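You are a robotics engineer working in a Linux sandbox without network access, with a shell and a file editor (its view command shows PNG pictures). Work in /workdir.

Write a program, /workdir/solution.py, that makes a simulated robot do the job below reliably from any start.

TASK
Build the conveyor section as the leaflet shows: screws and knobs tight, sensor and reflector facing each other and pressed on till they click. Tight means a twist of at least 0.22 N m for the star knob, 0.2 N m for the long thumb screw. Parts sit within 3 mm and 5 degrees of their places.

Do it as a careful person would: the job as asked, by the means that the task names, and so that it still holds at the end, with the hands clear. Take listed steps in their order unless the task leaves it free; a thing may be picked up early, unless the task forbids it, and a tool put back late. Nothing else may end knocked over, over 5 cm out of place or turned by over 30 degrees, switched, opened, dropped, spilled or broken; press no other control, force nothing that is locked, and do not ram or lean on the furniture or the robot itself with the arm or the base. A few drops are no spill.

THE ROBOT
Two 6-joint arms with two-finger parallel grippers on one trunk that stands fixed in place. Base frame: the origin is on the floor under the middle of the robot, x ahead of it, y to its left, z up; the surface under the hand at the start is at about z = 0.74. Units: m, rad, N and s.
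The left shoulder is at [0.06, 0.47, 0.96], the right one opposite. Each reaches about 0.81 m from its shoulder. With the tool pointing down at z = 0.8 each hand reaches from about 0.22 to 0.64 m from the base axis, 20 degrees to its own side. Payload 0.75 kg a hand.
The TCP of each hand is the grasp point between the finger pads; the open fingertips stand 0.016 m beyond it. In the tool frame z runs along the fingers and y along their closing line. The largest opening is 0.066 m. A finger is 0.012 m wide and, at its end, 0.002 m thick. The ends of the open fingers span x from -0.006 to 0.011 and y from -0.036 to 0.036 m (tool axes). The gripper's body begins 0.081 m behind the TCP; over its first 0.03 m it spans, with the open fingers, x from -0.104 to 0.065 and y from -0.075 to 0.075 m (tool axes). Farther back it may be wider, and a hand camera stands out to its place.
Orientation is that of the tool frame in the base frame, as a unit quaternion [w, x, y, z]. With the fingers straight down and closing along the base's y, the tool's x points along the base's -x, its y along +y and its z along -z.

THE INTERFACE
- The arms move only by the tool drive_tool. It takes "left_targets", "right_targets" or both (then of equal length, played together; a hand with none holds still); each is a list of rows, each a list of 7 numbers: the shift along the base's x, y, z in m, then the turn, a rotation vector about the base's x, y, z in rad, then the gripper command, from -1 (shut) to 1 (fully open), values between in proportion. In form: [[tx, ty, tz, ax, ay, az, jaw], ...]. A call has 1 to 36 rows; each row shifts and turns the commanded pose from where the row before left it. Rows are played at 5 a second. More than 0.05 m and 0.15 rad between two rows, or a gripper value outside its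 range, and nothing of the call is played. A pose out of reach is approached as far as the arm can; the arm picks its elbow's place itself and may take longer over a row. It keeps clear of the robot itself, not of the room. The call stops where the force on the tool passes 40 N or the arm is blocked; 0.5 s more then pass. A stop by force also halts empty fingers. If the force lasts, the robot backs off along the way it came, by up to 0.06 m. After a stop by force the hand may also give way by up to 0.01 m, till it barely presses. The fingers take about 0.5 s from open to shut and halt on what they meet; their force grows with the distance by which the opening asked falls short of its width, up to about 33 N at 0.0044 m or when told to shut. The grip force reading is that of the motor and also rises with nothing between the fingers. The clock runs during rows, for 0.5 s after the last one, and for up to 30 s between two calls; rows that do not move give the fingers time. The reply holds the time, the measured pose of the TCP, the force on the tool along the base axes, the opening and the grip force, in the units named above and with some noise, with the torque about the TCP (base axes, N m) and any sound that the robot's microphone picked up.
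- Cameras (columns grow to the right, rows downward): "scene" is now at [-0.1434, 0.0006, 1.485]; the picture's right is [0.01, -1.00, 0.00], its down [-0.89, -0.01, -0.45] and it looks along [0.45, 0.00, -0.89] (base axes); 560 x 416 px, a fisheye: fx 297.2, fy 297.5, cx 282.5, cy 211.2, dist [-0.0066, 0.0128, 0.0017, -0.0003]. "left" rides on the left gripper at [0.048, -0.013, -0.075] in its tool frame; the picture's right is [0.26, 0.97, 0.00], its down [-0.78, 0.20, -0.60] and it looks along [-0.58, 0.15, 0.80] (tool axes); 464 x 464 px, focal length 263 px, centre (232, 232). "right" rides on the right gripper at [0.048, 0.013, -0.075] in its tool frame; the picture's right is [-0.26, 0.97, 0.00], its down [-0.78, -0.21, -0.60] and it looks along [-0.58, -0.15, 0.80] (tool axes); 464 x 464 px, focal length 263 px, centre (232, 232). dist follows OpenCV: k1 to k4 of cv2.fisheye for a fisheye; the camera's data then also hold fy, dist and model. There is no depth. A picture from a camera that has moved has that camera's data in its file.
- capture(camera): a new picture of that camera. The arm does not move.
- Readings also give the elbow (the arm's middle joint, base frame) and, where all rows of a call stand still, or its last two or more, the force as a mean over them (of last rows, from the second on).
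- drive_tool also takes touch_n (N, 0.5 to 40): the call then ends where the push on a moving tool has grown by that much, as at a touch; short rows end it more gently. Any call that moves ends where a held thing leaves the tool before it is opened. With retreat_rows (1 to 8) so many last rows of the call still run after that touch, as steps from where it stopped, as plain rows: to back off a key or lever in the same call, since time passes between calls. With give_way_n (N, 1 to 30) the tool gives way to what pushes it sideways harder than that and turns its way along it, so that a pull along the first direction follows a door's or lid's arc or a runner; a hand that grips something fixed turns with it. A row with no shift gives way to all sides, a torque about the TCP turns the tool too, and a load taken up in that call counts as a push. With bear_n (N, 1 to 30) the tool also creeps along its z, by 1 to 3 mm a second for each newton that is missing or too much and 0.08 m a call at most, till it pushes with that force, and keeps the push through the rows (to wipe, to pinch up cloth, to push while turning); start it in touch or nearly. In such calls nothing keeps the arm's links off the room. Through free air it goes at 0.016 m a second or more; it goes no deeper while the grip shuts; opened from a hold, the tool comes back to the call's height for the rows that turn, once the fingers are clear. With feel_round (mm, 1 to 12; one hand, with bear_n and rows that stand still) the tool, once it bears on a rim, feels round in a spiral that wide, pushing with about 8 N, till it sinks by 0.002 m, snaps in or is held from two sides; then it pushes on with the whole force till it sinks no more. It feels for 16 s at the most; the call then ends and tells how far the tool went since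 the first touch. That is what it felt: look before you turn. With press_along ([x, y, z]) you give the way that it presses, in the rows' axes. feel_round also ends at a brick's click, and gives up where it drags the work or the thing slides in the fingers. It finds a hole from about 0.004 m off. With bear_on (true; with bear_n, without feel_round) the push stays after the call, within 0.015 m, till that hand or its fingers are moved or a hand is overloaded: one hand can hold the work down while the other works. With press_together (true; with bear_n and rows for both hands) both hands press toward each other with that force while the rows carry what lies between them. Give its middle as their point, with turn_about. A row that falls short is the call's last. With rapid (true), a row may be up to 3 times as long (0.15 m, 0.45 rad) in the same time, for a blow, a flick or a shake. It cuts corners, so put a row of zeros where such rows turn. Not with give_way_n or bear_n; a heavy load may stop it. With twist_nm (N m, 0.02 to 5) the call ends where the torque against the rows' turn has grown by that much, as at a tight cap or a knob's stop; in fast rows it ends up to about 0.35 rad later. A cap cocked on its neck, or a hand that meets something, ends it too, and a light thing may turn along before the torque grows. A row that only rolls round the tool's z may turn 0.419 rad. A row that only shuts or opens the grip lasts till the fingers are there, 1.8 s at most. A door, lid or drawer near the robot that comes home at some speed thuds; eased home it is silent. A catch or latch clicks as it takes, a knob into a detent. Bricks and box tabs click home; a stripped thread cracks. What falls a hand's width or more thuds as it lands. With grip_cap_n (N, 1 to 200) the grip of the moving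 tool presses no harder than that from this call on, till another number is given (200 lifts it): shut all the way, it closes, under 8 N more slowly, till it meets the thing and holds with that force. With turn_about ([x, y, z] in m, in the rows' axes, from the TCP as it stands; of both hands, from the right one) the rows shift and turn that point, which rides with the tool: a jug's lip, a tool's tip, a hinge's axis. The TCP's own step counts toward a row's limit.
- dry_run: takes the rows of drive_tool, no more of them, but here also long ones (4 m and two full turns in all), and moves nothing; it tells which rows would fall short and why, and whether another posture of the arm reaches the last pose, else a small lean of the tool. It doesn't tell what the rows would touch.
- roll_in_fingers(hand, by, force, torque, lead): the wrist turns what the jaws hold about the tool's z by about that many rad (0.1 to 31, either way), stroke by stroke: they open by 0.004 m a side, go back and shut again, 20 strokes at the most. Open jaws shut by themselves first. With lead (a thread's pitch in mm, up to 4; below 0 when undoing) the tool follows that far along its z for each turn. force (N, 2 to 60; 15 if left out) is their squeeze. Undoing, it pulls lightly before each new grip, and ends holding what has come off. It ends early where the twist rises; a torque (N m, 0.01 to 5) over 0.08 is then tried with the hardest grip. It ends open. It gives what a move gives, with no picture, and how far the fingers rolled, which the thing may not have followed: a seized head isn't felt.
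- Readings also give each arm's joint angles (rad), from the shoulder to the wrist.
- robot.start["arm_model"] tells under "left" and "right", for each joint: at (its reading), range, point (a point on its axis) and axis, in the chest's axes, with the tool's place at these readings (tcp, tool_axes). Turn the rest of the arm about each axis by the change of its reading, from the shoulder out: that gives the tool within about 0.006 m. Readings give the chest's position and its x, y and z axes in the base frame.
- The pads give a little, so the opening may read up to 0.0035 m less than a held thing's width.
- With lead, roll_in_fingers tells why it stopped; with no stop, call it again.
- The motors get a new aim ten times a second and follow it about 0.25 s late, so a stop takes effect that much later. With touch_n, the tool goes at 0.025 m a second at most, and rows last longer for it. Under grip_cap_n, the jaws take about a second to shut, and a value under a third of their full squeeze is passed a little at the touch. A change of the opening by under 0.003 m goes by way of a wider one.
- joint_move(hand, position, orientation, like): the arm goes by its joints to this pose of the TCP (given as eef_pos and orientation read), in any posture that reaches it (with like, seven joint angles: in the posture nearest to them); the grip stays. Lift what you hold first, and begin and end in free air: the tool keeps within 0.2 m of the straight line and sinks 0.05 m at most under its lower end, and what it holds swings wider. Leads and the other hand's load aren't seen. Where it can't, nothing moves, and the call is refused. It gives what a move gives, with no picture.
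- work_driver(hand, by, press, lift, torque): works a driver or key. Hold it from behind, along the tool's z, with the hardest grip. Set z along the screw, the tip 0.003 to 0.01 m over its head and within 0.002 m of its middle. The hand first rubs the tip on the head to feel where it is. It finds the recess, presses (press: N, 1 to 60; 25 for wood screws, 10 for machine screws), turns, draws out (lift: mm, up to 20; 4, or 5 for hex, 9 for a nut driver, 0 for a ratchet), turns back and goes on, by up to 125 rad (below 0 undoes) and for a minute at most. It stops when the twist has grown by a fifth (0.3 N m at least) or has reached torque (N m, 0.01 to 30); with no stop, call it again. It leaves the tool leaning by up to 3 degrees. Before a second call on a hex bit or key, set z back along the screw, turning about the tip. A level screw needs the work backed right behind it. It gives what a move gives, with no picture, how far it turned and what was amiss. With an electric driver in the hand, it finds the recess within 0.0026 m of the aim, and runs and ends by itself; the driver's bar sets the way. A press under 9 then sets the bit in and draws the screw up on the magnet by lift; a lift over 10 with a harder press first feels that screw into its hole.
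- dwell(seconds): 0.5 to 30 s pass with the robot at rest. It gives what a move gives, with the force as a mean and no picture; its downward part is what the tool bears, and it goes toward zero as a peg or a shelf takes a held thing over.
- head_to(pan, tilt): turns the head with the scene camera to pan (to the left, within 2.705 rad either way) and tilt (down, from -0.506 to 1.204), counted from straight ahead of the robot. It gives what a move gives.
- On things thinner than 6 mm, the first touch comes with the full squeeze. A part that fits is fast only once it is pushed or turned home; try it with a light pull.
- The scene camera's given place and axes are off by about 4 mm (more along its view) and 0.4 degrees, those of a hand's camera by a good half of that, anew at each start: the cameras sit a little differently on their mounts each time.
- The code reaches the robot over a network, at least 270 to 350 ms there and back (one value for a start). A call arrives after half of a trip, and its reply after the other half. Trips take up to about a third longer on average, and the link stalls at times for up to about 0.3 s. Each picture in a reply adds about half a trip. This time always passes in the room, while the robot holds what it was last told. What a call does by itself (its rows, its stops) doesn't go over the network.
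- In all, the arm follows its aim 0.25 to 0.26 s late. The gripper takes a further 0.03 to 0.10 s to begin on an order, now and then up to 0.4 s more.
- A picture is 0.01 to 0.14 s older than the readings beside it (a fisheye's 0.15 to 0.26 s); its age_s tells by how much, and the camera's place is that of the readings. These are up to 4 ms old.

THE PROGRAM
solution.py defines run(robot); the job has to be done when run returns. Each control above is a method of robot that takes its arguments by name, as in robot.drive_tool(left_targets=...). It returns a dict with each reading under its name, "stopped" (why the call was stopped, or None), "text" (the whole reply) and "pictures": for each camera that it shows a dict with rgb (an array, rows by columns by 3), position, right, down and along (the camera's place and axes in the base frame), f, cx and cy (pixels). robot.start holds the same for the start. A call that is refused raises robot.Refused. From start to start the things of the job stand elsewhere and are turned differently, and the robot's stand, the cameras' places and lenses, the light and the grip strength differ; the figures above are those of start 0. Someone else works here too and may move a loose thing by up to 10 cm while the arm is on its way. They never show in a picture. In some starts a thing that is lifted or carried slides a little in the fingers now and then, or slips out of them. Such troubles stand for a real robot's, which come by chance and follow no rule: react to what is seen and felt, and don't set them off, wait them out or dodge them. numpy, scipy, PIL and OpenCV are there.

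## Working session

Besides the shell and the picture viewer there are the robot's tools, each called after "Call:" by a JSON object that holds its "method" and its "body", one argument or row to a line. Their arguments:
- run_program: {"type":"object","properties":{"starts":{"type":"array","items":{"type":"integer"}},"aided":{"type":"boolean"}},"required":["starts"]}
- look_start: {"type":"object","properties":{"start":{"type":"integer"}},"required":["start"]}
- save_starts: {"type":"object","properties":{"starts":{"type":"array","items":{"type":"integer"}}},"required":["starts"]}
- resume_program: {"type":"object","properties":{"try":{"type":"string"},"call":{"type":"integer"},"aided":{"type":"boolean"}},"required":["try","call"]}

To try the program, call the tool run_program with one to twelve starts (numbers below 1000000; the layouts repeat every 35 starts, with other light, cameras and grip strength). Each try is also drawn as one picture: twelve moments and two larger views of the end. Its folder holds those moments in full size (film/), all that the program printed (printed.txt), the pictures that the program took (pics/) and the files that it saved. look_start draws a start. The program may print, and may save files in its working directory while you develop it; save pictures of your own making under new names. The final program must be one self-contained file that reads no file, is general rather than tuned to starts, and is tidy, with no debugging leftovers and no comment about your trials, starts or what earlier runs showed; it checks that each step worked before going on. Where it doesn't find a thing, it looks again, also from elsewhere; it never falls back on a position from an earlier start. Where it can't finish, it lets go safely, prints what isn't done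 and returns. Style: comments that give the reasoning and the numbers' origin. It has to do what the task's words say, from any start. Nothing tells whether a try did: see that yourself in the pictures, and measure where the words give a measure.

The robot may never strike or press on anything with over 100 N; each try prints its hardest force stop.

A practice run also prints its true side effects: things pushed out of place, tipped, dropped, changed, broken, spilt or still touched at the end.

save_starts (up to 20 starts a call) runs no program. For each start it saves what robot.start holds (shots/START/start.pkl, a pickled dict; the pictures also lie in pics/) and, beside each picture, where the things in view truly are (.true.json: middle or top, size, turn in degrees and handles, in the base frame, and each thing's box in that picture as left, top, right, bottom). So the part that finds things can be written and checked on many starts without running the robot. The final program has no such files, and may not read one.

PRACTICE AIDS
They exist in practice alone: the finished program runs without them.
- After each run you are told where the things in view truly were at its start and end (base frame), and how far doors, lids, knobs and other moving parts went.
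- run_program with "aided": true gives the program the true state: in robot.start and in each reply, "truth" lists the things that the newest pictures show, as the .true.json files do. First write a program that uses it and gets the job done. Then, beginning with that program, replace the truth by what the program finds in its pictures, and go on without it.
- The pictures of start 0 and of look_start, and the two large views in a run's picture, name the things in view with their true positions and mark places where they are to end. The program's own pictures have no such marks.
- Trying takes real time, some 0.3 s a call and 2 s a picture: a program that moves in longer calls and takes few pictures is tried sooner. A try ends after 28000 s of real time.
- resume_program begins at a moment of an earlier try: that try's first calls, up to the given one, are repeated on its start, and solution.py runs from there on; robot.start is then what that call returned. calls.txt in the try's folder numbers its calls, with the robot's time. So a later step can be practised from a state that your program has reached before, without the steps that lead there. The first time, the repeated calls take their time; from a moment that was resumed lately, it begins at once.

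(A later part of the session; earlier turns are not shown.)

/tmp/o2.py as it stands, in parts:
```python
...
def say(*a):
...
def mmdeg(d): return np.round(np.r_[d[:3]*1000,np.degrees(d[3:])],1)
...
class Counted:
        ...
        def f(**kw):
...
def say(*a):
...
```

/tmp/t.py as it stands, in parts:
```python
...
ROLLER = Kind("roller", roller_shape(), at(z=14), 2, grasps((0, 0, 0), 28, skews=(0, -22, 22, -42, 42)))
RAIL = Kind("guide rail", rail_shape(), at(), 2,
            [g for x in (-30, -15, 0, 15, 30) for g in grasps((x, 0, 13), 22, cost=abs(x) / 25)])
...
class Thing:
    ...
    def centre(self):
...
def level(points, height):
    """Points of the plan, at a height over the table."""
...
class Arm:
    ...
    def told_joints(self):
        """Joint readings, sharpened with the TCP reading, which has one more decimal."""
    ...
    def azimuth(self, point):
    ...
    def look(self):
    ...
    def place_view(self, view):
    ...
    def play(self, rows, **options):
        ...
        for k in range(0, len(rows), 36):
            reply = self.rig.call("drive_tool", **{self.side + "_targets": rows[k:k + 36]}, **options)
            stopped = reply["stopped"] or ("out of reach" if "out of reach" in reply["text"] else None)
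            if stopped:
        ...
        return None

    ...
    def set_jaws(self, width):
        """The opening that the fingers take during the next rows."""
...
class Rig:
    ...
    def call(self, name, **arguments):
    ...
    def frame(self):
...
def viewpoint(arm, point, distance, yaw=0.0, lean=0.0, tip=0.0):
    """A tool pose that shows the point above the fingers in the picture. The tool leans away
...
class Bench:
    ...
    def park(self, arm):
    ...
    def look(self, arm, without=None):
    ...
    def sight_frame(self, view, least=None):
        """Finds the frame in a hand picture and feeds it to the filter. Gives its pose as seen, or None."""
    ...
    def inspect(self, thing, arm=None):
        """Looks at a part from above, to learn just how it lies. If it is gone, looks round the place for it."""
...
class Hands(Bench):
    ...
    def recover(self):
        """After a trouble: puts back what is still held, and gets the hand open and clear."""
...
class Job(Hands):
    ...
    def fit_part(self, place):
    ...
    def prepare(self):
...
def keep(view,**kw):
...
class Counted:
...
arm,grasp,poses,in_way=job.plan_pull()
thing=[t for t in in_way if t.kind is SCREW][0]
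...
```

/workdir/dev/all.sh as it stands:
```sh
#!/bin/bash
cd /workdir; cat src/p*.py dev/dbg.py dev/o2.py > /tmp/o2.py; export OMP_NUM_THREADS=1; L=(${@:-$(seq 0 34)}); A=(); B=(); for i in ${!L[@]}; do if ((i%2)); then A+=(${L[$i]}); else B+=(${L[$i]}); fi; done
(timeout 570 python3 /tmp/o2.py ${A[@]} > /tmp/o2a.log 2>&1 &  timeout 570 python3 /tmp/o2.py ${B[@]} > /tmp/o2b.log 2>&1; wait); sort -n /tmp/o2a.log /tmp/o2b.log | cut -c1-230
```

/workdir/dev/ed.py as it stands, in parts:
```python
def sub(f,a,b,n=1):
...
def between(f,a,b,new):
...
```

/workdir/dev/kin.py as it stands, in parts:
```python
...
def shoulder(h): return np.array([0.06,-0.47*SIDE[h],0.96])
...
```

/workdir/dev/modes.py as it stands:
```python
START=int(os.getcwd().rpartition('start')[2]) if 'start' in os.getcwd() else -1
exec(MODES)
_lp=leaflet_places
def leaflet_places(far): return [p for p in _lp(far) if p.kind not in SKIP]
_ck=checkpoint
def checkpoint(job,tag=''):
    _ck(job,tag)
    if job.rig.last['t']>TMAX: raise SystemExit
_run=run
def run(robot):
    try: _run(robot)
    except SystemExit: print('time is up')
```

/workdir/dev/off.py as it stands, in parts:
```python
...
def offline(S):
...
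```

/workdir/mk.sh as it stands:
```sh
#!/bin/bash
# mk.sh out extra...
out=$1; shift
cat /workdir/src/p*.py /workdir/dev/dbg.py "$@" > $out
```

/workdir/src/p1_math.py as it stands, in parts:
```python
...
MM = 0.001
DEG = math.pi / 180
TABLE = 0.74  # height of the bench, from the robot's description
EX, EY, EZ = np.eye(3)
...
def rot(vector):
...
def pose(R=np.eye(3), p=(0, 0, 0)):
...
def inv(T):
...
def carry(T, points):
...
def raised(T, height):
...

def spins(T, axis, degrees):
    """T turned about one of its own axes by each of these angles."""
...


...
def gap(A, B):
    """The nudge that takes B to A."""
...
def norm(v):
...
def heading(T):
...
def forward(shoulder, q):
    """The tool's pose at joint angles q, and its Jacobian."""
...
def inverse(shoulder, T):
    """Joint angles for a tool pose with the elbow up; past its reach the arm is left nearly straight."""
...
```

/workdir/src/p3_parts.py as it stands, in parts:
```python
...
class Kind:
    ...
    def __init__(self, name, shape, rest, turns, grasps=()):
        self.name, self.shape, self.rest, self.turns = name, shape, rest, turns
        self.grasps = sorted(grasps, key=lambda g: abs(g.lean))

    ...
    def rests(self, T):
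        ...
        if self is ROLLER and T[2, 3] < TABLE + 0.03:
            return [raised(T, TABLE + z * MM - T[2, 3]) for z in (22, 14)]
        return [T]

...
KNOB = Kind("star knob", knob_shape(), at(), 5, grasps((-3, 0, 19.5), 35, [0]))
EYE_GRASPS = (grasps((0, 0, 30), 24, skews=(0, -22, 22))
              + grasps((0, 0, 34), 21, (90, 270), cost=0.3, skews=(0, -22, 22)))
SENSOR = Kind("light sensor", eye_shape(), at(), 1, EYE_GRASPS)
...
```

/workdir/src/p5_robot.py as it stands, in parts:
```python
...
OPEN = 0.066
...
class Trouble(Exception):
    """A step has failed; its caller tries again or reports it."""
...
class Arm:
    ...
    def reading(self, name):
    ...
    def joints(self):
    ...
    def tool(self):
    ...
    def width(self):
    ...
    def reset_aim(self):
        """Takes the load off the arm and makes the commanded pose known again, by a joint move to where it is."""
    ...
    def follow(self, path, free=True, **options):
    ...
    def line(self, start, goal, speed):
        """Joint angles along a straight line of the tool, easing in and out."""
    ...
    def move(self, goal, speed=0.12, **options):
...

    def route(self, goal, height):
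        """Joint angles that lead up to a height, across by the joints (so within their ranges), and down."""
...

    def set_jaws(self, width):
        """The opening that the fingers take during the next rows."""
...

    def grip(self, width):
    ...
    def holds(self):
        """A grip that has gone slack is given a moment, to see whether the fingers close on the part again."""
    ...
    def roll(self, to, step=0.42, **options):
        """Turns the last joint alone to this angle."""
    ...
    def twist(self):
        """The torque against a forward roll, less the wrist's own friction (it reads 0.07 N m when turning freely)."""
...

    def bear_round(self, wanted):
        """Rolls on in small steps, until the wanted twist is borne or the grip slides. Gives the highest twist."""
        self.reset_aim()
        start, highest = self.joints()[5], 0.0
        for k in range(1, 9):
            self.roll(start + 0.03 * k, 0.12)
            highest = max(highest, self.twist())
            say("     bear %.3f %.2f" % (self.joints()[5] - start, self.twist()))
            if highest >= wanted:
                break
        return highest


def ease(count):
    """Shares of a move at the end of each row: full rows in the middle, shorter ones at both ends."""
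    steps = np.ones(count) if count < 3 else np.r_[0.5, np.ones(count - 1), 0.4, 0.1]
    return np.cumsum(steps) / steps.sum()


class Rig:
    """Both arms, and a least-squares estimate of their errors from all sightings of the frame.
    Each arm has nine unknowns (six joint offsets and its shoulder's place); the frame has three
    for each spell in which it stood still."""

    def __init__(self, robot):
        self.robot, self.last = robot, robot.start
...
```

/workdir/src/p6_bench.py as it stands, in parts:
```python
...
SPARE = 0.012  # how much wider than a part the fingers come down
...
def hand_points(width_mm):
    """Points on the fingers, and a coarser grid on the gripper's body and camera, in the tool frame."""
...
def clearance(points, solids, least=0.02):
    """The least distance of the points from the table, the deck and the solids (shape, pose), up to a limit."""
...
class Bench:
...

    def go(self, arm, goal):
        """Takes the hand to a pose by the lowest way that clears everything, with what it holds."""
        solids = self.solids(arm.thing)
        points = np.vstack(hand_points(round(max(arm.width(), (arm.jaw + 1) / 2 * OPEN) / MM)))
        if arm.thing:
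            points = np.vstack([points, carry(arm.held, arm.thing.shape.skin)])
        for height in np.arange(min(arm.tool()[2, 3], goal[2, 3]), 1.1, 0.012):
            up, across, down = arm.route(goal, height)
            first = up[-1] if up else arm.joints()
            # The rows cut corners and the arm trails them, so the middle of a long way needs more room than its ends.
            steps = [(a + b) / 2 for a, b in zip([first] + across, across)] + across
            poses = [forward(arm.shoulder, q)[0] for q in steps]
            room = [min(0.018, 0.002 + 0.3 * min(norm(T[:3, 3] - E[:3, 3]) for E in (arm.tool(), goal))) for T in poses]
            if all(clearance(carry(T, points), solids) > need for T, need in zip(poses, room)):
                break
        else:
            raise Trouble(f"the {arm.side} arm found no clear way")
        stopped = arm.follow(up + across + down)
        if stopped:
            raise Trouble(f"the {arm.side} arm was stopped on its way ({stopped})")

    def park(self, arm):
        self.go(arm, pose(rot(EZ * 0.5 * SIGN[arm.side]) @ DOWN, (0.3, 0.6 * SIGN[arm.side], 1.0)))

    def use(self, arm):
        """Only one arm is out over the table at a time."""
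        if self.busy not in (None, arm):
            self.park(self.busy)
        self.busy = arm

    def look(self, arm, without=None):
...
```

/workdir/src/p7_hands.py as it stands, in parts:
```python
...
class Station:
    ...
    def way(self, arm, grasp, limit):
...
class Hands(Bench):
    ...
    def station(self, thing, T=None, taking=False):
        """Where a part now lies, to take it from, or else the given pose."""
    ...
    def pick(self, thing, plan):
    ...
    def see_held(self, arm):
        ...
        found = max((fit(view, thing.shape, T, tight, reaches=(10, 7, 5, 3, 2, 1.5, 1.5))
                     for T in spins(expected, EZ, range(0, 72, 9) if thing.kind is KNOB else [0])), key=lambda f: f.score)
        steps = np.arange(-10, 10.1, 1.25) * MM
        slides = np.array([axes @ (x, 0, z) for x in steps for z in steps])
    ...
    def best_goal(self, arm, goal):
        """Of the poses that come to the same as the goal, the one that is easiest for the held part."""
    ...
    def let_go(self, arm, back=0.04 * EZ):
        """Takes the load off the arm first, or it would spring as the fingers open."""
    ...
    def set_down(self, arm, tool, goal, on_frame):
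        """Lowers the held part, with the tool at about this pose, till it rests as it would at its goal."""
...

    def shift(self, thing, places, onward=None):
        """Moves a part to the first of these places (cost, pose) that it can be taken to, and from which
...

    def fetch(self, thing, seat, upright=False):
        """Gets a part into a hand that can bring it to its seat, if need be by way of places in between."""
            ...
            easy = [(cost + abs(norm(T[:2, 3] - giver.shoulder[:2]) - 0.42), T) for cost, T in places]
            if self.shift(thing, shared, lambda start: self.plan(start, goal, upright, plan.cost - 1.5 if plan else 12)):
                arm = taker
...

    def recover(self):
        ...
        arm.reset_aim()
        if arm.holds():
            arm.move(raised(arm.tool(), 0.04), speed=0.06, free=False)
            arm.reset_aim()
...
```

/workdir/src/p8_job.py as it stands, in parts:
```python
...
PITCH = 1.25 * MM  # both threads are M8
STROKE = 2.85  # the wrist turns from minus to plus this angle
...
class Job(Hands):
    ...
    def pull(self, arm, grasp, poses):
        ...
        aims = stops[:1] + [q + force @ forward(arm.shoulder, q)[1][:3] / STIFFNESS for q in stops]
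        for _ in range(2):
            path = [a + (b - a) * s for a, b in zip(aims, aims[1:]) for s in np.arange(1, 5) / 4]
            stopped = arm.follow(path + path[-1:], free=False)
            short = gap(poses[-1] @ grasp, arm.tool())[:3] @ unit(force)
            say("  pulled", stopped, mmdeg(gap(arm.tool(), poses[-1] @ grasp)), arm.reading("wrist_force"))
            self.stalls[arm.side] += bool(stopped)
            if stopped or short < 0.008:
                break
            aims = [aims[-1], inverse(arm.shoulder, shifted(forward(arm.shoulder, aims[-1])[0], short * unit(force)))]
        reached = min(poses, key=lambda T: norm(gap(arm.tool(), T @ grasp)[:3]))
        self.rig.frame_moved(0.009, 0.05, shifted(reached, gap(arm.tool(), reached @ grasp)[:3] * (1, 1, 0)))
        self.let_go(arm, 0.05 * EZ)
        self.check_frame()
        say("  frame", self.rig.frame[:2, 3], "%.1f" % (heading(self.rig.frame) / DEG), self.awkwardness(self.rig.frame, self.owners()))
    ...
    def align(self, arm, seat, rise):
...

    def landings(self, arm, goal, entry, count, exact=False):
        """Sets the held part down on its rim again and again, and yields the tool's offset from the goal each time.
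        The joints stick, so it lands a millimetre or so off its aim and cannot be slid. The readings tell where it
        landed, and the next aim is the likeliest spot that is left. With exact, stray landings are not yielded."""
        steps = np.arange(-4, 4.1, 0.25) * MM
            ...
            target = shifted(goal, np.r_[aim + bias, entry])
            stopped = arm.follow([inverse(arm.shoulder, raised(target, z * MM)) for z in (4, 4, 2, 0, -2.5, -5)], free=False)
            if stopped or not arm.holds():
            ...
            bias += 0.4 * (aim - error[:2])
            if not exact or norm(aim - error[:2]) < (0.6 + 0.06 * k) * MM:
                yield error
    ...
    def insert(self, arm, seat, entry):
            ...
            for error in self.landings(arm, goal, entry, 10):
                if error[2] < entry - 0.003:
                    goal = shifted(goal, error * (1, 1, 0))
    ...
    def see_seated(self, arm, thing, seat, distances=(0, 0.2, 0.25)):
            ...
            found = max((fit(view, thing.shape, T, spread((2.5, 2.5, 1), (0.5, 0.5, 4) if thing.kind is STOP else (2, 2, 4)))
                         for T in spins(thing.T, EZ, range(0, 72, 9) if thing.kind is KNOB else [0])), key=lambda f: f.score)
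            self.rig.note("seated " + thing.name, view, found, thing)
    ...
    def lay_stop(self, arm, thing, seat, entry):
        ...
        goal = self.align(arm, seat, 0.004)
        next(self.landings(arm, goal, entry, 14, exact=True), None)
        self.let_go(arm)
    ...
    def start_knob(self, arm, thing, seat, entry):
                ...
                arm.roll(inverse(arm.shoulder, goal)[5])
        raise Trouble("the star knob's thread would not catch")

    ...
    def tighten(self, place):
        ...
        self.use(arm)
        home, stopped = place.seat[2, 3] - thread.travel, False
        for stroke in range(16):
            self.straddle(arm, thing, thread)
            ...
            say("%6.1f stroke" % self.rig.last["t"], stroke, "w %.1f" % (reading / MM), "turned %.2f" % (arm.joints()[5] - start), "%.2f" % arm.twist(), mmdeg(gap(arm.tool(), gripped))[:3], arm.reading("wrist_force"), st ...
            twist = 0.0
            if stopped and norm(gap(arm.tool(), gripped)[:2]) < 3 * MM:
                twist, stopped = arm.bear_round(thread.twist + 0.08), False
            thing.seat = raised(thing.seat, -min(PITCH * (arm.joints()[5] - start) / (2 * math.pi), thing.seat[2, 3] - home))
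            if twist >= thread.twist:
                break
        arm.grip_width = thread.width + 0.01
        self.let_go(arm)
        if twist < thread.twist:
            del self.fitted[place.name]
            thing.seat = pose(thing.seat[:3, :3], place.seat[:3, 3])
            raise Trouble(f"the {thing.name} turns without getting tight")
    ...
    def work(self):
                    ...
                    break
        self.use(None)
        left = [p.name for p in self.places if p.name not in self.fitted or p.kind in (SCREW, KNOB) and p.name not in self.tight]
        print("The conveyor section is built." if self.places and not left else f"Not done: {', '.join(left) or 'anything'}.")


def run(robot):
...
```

View /workdir/dev/m.png

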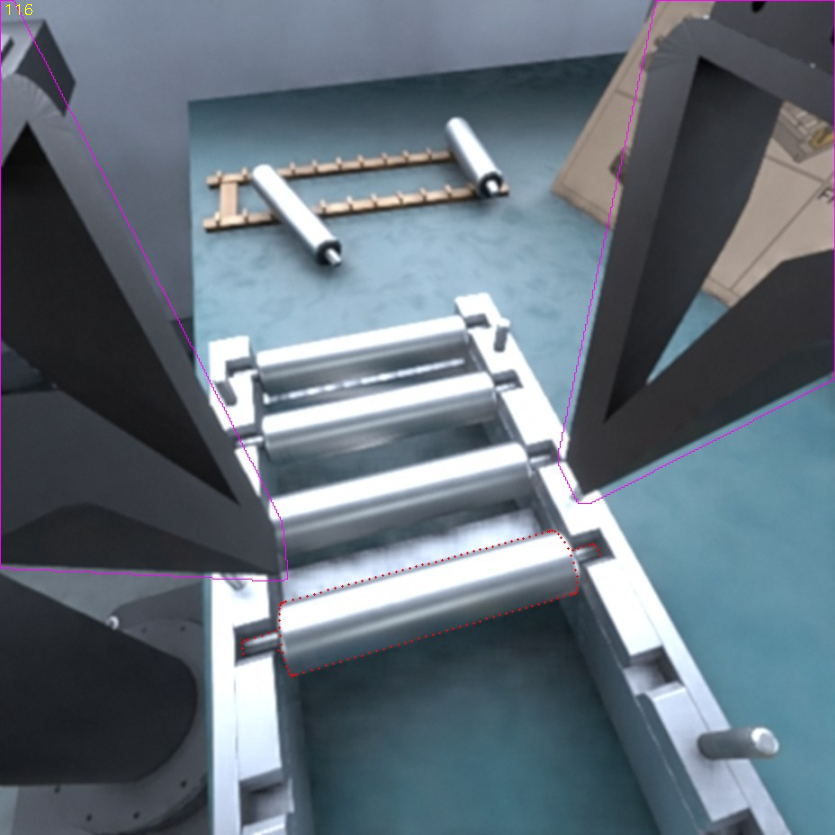

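```bash
cd /workdir; cp -r src old/src_ctx8a; cat > /tmp/e.py <<'EOF'
exec(open('/workdir/dev/ed.py').read())
# --- route / go
between('p5_robot.py',"    def route(self, goal, height):","    def set_jaws",'''    def route(self, goal, step):
        """Tool poses from here to the goal along a straight line of the joints (so within their ranges), at an
        evenly changing height. Every second one is the end of a row."""
        start = self.tool()
        a, b = (inverse(self.shoulder, T) for T in (start, goal))
        shares = np.r_[0, ease(math.ceil(max(norm(gap(goal, start)[:3]) / step, np.abs(b - a).max() / 0.125, 1)))]
        shares = np.interp(np.arange(0, len(shares) - 0.9, 0.5), np.arange(len(shares)), shares)
        poses = [forward(self.shoulder, a + (b - a) * s)[0] for s in shares]
        return [at_height(T, start[2, 3] * (1 - s) + goal[2, 3] * s) for T, s in zip(poses, shares)]

''')
sub('p1_math.py',"def spins(",'''def at_height(T, z):
    return raised(T, z - T[2, 3])


def spins(''')
sub('p3_parts.py',"raised(T, TABLE + z * MM - T[2, 3])","at_height(T, TABLE + z * MM)")
between('p6_bench.py',"    def go(self, arm, goal):","    def park",'''    def go(self, arm, goal):
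        """Takes the hand to a pose, rising only where something is in the way. A part is carried low and slowly."""
        solids, start = self.solids(arm.thing), arm.tool()
        points = np.vstack(hand_points(round(max(arm.width(), (arm.jaw + 1) / 2 * OPEN) / MM)))
        steps = arm.route(goal, 0.024 if arm.thing else 0.04)
        floors = np.array([T[2, 3] for T in steps])
        if arm.thing:
            points = np.vstack([points, carry(arm.held, arm.thing.shape.skin)])
            floors[1:-1] = floors.min()

        def clear(T):
            # The arm trails its rows, so the middle of a way needs more room than its ends. 21 mm clear the empty rack.
            room = min(0.021, 0.002 + 0.3 * min(norm(T[:3, 3] - end[:3, 3]) for end in (start, goal)))
            return clearance(carry(T, points), solids, 0.022) > room

        needs = floors[:1].tolist() + [next((z for z in np.arange(floor, 1.15, 0.008) if clear(at_height(T, z))), np.inf)
                                       for T, floor in zip(steps[1:], floors[1:])]
        if max(needs) > 2:
            raise Trouble(f"the {arm.side} arm found no clear way")
        apart = np.abs(np.subtract.outer(*[np.arange(len(steps))] * 2))
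        rises = np.array(needs) - floors
        heights = np.maximum(floors, np.where(rises > 0, needs, 0).max(1 - 1) * 0 + (np.where(rises > 0, needs, 0) - 0.012 * (apart - 2).clip(0)).max(1))
        heights = np.maximum(heights, (np.array(needs) - 0.015 * apart).max(1) if arm.thing else 0)
        over = [at_height(T, z) for T, z in zip(steps, heights)]
        up, down = (arm.line(A, B, 0.12) if abs(A[2, 3] - B[2, 3]) > 0.003 else [] for A, B in ((start, over[0]), (over[-1], goal)))
        stopped = arm.follow(up + [inverse(arm.shoulder, T) for T in over[2::2]] + down)
        if stopped:
            raise Trouble(f"the {arm.side} arm was stopped on its way ({stopped})")

''')
between('p6_bench.py',"        rises = np.array(needs) - floors","        over = [at_height",'''        # Rows cut corners, so the hand is up a row before each obstacle and comes down a row after it.
        heights = (needs - 0.012 * (apart - 2 * (needs > floors)).clip(0)).max(1) if arm.thing else np.maximum(
            floors, (np.where(needs > floors, needs, 0) - 0.012 * (apart - 2).clip(0)).max(1))
''')
between('p6_bench.py',"        needs = floors[:1]","        over = [at_height",'''        needs = np.array([floors[0]] + [next((z for z in np.arange(floor, 1.15, 0.008) if clear(at_height(T, z))), np.inf)
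                                        for T, floor in zip(steps[1:], floors[1:])])
        if np.isinf(needs).any():
            raise Trouble(f"the {arm.side} arm found no clear way")
        # Rows cut corners, so the hand is up a row before each obstacle and stays up for a row after it.
        apart = np.abs(np.subtract.outer(*[np.arange(len(steps))] * 2))
        heights = (needs - 0.02 * (apart - 2 * (needs > floors)).clip(0)).max(1)
''')
# --- tug, bear
between('p5_robot.py',"    def bear_round","def ease",'''    def bear_round(self, wanted):
        """Rolls on in small steps until the wanted twist is borne, and gives the highest twist. Sliding fingers
        bite best where a knob's lobes spread them, which comes round every 0.63 rad, but they also walk off sideways."""
        self.reset_aim()
        start, gripped, highest = self.joints()[5], self.tool(), 0.0
        for turn in np.arange(0.03, 0.7, 0.035):
            self.roll(start + turn, 0.12)
            highest = max(highest, self.twist())
            say("     bear %.3f %.2f" % (self.joints()[5] - start, self.twist()), mmdeg(gap(self.tool(), gripped))[:2])
            if highest >= wanted or norm(gap(self.tool(), gripped)[:2]) > 3 * MM:
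                break
        return highest

    def tug(self):
        """A light pull upward; tells whether the held part comes along. One that is fast gives by 2 mm at most."""
        self.reset_aim()
        low = self.tool()
        self.follow([inverse(self.shoulder, raised(low, z * MM)) for z in (4, 8, 8)], free=False)
        rise = gap(self.tool(), low)[2]
        say("   tug %.1f" % (rise / MM), self.reading("wrist_force"))
        self.reset_aim()
        return rise > 3.5 * MM


''')
# --- eyes, knob continuity
sub('p3_parts.py',"skews=(0, -22, 22))\n","skews=(0, -12, 12))\n")
sub('p3_parts.py',"cost=0.3, skews=(0, -22, 22))","cost=0.3, skews=(0, -12, 12))")
sub('p7_hands.py',"spins(expected, EZ, range(0, 72, 9) if thing.kind is KNOB else [0])), key=lambda f: f.score)\n","spins(expected, EZ, thing.kind.lobes)), key=lambda f: f.score)\n        if thing.kind is KNOB and found.count:  # it is gripped at any turn of its lobes\n            arm.gripped = arm.gripped @ pose(rot(EZ * heading(inv(expected) @ found.T)))\n")
sub('p8_job.py',"spins(thing.T, EZ, range(0, 72, 9) if thing.kind is KNOB else [0])","spins(thing.T, EZ, thing.kind.lobes)")
sub('p3_parts.py',"        self.grasps = sorted(","        self.lobes = range(-32, 33, 8) if turns == 5 else [0]  # turns to try where only its outline tells them apart\n        self.grasps = sorted(")
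# --- landings
sub('p8_job.py',"count, exact=False):","count, within=np.inf):")
sub('p8_job.py',"With exact, stray landings are not yielded.","Only landings within a distance\n        of their aim are yielded; that distance grows by a tenth each time.")
sub('p8_job.py',"(4, 4, 2, 0, -2.5, -5)]","(4, 4, 2, 0, -2.5, -5, -6.5)]")
sub('p8_job.py',"if not exact or norm(aim - error[:2]) < (0.6 + 0.06 * k) * MM:","if norm(aim - error[:2]) < within * (1 + 0.1 * k):")
sub('p8_job.py',"if error[2] < entry - 0.003:","if error[2] < entry - 0.0027:")
sub('p8_job.py',"entry, 14, exact=True)","entry, 14, 0.6 * MM)")
between('p8_job.py',"        for _ in range(2):\n            goal = self.align(arm, seat, entry + 0.004)","        raise Trouble(\"the star knob's thread",'''        for _ in range(2):
            goal = self.align(arm, seat, entry + 0.004)
            if norm(arm.held[:2, 3]) > 2.5 * MM:
                raise Trouble("the star knob has slid off the wrist's axis")
            for error in self.landings(arm, goal, entry, 8, 1.1 * MM):
                stopped = arm.roll(STROKE, twist_nm=0.3)
                say("   knob", stopped, mmdeg(gap(arm.tool(), goal))[:3], arm.held[:2, 3] / MM, self.rig.heard.strip())
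                if not arm.tug():
                    arm.grip(arm.grip_width + SPARE)
                    arm.thing, thing.seat = None, raised(seat, -PITCH)
                    return
                arm.roll(inverse(arm.shoulder, goal)[5])
''')
# --- tighten
sub('p8_job.py',"home, stopped = place.seat[2, 3] - thread.travel, False\n        for stroke in range(16):","home, stopped, twists = place.seat[2, 3] - thread.travel, False, [0.0]\n        wanted = thread.twist + 0.08  # the reading's noise is 0.025 N m\n        for stroke in range(18):")
between('p8_job.py',"            twist = 0.0\n            if stopped and","            del self.fitted[place.name]",'''            if stopped and norm(gap(arm.tool(), gripped)[:2]) < 3 * MM:
                twists.append(arm.bear_round(wanted))
                stopped = twists[-1] > 0.14
            thing.seat = raised(thing.seat, -min(PITCH * (arm.joints()[5] - start) / (2 * math.pi), thing.seat[2, 3] - home))
            if twists[-1] >= wanted or sum(twist >= thread.twist for twist in twists) == 2:  # or the grip bears no more
                break
        arm.grip_width = thread.width + 0.01
        self.let_go(arm)
        if max(twists) < thread.twist:
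''')
# --- shift: the best of the first few
between('p7_hands.py',"    def shift(self, thing, places, onward=None):","    def fetch",'''    def shift(self, thing, places, onward=None, limit=20.0):
        """Moves a part to one of the first of these places (cost, pose): the one that it is easiest to take it to and,
        if onward is given, to take it on from with a plan that costs less than the limit. Tells whether there was one."""
        start, tried, best = self.station(thing), [], (np.inf, None, None)
        for _, T in sorted(places, key=lambda p: p[0]):
            if len(tried) == 100 or 0.2 * len(tried) + 1 > best[0]:
                break
            if all(norm(gap(T, other) * (1, 1, 1, 0.08, 0.08, 0.08)) > 0.03 for other in tried):
                tried.append(T)
                left = min(best[0] - 0.2 * len(tried), 20)
                plan = self.plan(start, self.station(thing, T), limit=left)
                then = plan and (onward(self.station(thing, T, taking=True), min(limit, left - plan.cost)) if onward else plan._replace(cost=0))
                if then:
                    best = (plan.cost + then.cost + 0.2 * len(tried), plan, T)
        _, plan, T = best
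        if plan:
            say("shift", thing.name, T[:3, 3], "%.0f" % (heading(T) / DEG), plan.arm.side, "%.2f" % plan.cost, len(tried))
            self.pick(thing, plan)
            goal = self.best_goal(plan.arm, T)
            self.set_down(plan.arm, goal @ inv(plan.arm.held), goal, on_frame=T[2, 3] > TABLE + 0.03)
        return plan is not None

''')
sub('p7_hands.py',"lambda start: self.plan(start, goal, upright, plan.cost - 1.5 if plan else 12)):","lambda start, limit: self.plan(start, goal, upright, limit), plan.cost - 1.5 if plan else 12):")
sub('p7_hands.py',"""        if arm.holds():
            arm.move(raised(arm.tool(), 0.04)""","""        if arm.holds() and arm.tug():
            arm.move(raised(arm.tool(), 0.032)""")
sub('p8_job.py',"        self.use(None)\n        left =","        try:\n            self.use(None)\n        except Trouble as trouble:\n            print(f\"While drawing the arm back: {trouble}.\")\n        left =")
EOF
python3 /tmp/e.py; sed -n '/    def go/,/    def park/p' src/p6_bench.py; dev/all.sh 0 3 5 7 10 13 20 26
```

```text
    def go(self, arm, goal):
        """Takes the hand to a pose, rising only where something is in the way. A part is carried low and slowly."""
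        solids, start = self.solids(arm.thing), arm.tool()
        points = np.vstack(hand_points(round(max(arm.width(), (arm.jaw + 1) / 2 * OPEN) / MM)))
        steps = arm.route(goal, 0.024 if arm.thing else 0.04)
        floors = np.array([T[2, 3] for T in steps])
        if arm.thing:
            points = np.vstack([points, carry(arm.held, arm.thing.shape.skin)])
            floors[1:-1] = floors.min()

        def clear(T):
            # The arm trails its rows, so the middle of a way needs more room than its ends. 21 mm clear the empty rack.
            room = min(0.021, 0.002 + 0.3 * min(norm(T[:3, 3] - end[:3, 3]) for end in (start, goal)))
            return clearance(carry(T, points), solids, 0.022) > room

        needs = np.array([floors[0]] + [next((z for z in np.arange(floor, 1.15, 0.008) if clear(at_height(T, z))), np.inf)
                                        for T, floor in zip(steps[1:], floors[1:])])
        if np.isinf(needs).any():
            raise Trouble(f"the {arm.side} arm found no clear way")
        # Rows cut corners, so the hand is up a row before each obstacle and stays up for a row after it.
        apart = np.abs(np.subtract.outer(*[np.arange(len(steps))] * 2))
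        heights = (needs - 0.02 * (apart - 2 * (needs > floors)).clip(0)).max(1)
        over = [at_height(T, z) for T, z in zip(steps, heights)]
        up, down = (arm.line(A, B, 0.12) if abs(A[2, 3] - B[2, 3]) > 0.003 else [] for A, B in ((start, over[0]), (over[-1], goal)))
        stopped = arm.follow(up + [inverse(arm.shoulder, T) for T in over[2::2]] + down)
        if stopped:
            raise Trouble(f"the {arm.side} arm was stopped on its way ({stopped})")

    def park(self, arm):
0 carries 21 t 24 lead 40 right | shifts: rail knob rail screw | hard: screw 3.80/-52 
3 carries 20 t 16 lead 40 left | shifts: rail rail screw knob knob | hard: screw 4.87/-58 reflector 3.74/42 
5 carries 24 t 27 lead 40 right | shifts: rail screw rail reflector screw screw | hard: screw 5.39/-76 
7 carries 23 t 35 lead 48 right | shifts: rail knob rail screw screw | hard: screw 4.28/-64 screw 4.36/-64 
10 carries 25 t 24 lead 42 right | shifts: rail sensor rail knob stop screw knob | hard: screw 3.70/-52 
13 carries 20 t 12 lead 50 left | shifts: rail rail knob knob reflector | hard:  
20 carries 25 t 24 lead 42 right | shifts: knob rail rail stop screw knob knob | hard: screw 3.72/-58 screw 5.27/-64 
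26 carries 21 t 16 lead 53 left | shifts: rail knob rail screw knob reflector | hard: screw 4.41/-58 
```

```bash
cd /workdir; cat > dev/inject.py <<'EOF'
RNG=np.random.default_rng(START+1)
def drop_during(arm,action,share):
    """Runs action, letting the part fall at this share of its first rows."""
    play=arm.play
    def cut(rows,**o):
        arm.play=play; del arm.play
        k=int(share*len(rows)); jaw=float(np.clip(2*(arm.grip_width+0.012)/OPEN-1,-1,1))
        rows=rows[:k]+[r[:6]+[jaw] for r in rows[k:k+3]]
        for i in range(0,len(rows),36): arm.rig.call('drive_tool',**{arm.side+'_targets':rows[i:i+36]})
        arm.jaw=jaw; arm.aim=arm.told_joints(); arm.grip_width=0.2
        say('INJECT',arm.thing.name,k,carry(arm.tool()@arm.held,arm.thing.shape.middle))
        raise Trouble(f"the {arm.thing.name} slipped out of the fingers")
    arm.play=cut
    action()
EOF
cat > dev/collect.py <<'EOF'
def collect(robot):
    robot=Counted(robot); job=Job(robot); job.prepare(); out=[]
    try:
        for place in job.places[:[0,2,4][START%3]]: job.fit_part(place)
    except Trouble as t:
        say('TROUBLE',t); job.recover()
    todo=[t for t in job.things if t.kind.grasps and t not in job.fitted.values()]
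    todo.sort(key=lambda t:(t.kind is RAIL)*2+(t.kind is ROLLER)+0.5*RNG.random())
    for thing in todo:
        try:
            job.inspect(thing); plan=job.plan(job.station(thing),job.station(thing,thing.T))
            if not plan: continue
            job.pick(thing,plan); arm=plan.arm
            p=carry(job.rig.frame,(RNG.uniform(-.16,.16),RNG.uniform(-.08,.08),0)); d=p[:2]-arm.shoulder[:2]
            p[:2]=arm.shoulder[:2]+d*min(1,(0.56 if norm(thing.centre[:2]-arm.shoulder[:2])<0.56 else 0.6)/norm(d))
            T=arm.tool(); q=arm.joints()
            turn=arm.azimuth(p)-arm.azimuth(T[:3,3])+(RNG.uniform(-.8,.8) if abs(q[5])<2 else 0)
            goal=pose(rot(EZ*turn)@T[:3,:3],(p[0],p[1],T[2,3]+0.075))
            try: drop_during(arm,lambda:job.go(arm,goal),RNG.uniform(0.25,1.0))
            except Trouble as t: say(t)
            fell=arm.tool()@arm.held; arm.thing=None; job.things.remove(thing); arm.reset_aim(); arm.set_jaws(OPEN)
            arm.move(raised(arm.tool(),0.05)); c=level(carry(fell,thing.shape.middle)[:2],0.02); views=[]; tr=[]
            for yaw,tip,dist in ((0,0,.3),(-50,22,.28),(50,-22,.28)):
                job.go(arm,viewpoint(arm,c,dist,yaw*DEG,0,tip*DEG)); v=job.look(arm); job.sight_frame(v); views.append(v); tr.append(job.rig.last.get('truth'))
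            for v in views: arm.place_view(v)
            out.append(dict(kind=thing.name,fell=fell,truth=tr,keen=arm.keenness,top=job.top,known=[(t.name,t.T) for t in job.things],frame=job.rig.frame,
              views=[keep(v,rgb=cv2.imencode('.png',v.rgb)[1],blind=cv2.imencode('.png',v.blind)[1]) for v in views]))
            pickle.dump(out,open('drops.pkl','wb'))
        except Trouble as t:
            say('TROUBLE',t)
            try: job.recover()
            except Trouble as t: say('TROUBLE',t)
    job.use(None)
if COLLECT: run=collect
EOF
cat > /tmp/m.py <<'EOF'
MODES="""
SKIP=(); COLLECT=START>=105
TMAX=2500
"""
EOF
./mk.sh solution.py /tmp/m.py dev/modes.py dev/inject.py dev/collect.py; python3 -c "import solution"
cat > dev/t9.py <<'EOF'
exec(open('dev/off.py').read().split("if __name__")[0])
job,b=offline(3); arm=job.arms[0]; r=[t for t in job.things if t.kind is ROLLER][2]
plan=job.plan(job.station(r),job.station(r,job.rig.frame@job.places[3].seat))
T=raised(r.T@plan.approach,0.02); arm.thing=r; arm.held=inv(plan.grasp.tool); arm.tool=lambda:T; arm.width=lambda:0.028; arm.jaw=-1
def follow(path): 
    for q in path: print(forward(arm.shoulder,q)[0][:3,3]*1000,q)
arm.follow=follow; import time; t=time.time()
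job.go(arm,raised(job.best_goal(arm,job.rig.frame@job.places[3].seat)@inv(arm.held),0.02)); print(time.time()-t)
arm.thing=None; job.park(arm)
EOF
cat src/p*.py dev/dbg.py dev/t9.py > /tmp/t.py; python3 /tmp/t.py
```

```text
[474.26 448.68 816.  ] [-0.05  0.44  1.81  0.    0.89 -1.33]
[486.29 429.4  824.  ] [-0.09  0.46  1.75  0.    0.93 -1.28]
[496.99 409.09 824.  ] [-0.14  0.5   1.68 -0.    0.96 -1.22]
[506.28 387.86 824.  ] [-0.18  0.53  1.62  0.    0.99 -1.17]
[514.1  365.81 824.  ] [-0.23  0.56  1.56 -0.    1.02 -1.11]
[520.38 343.05 824.  ] [-0.27  0.6   1.5   0.    1.04 -1.06]
[525.07 319.69 840.  ] [-0.31  0.61  1.42  0.    1.11 -1.01]
[528.13 295.86 848.  ] [-0.36  0.63  1.35 -0.    1.16 -0.95]
[529.54 271.68 864.  ] [-0.4   0.64  1.27 -0.    1.23 -0.9 ]
[529.25 247.26 864.  ] [-0.44  0.68  1.21 -0.    1.26 -0.85]
[527.27 222.74 864.  ] [-0.49  0.71  1.15  0.    1.28 -0.79]
[523.57 198.24 872.  ] [-0.53  0.74  1.07 -0.    1.33 -0.74]
[518.18 173.88 872.  ] [-0.57  0.77  1.01 -0.    1.36 -0.68]
[511.1 149.8 872. ] [-0.62  0.81  0.94 -0.    1.39 -0.63]
[507.8  140.27 872.  ] [-0.63  0.82  0.91 -0.    1.41 -0.61]
[506.93 137.9  832.  ] [-0.64  0.87  0.97  0.    1.31 -0.6 ]
[506.93 137.9  815.3 ] [-0.64  0.89  0.98  0.    1.27 -0.6 ]
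0.16518235206604004
[464.85 467.67 801.45] [-0.01  0.45  1.86 -0.    0.83 -1.29]
[457.3  486.73 820.36] [ 0.04  0.39  1.89 -0.    0.86 -1.17]
[447.56 504.94 839.27] [ 0.09  0.33  1.91  0.    0.9  -1.05]
[435.77 522.08 858.18] [ 0.14  0.27  1.93  0.    0.94 -0.93]
[422.07 537.97 877.09] [ 0.19  0.2   1.95 -0.    0.99 -0.8 ]
[406.65 552.4  896.  ] [ 0.23  0.13  1.98  0.    1.03 -0.68]
[389.68 565.23 914.91] [ 0.28  0.06  2.   -0.    1.08 -0.56]
[371.38 576.32 933.82] [ 0.33 -0.01  2.02  0.    1.13 -0.43]
[351.96 585.55 952.73] [ 0.38 -0.08  2.03 -0.    1.19 -0.31]
[331.64 592.84 971.64] [ 0.42 -0.15  2.04 -0.    1.25 -0.19]
[310.66 598.12 990.55] [ 0.47 -0.22  2.05 -0.    1.32 -0.07]
[302.14 599.67 998.11] [ 0.49 -0.25  2.05 -0.    1.34 -0.02]
[ 300.  600. 1000.] [ 0.5  -0.26  2.05 -0.    1.35 -0.  ]
```

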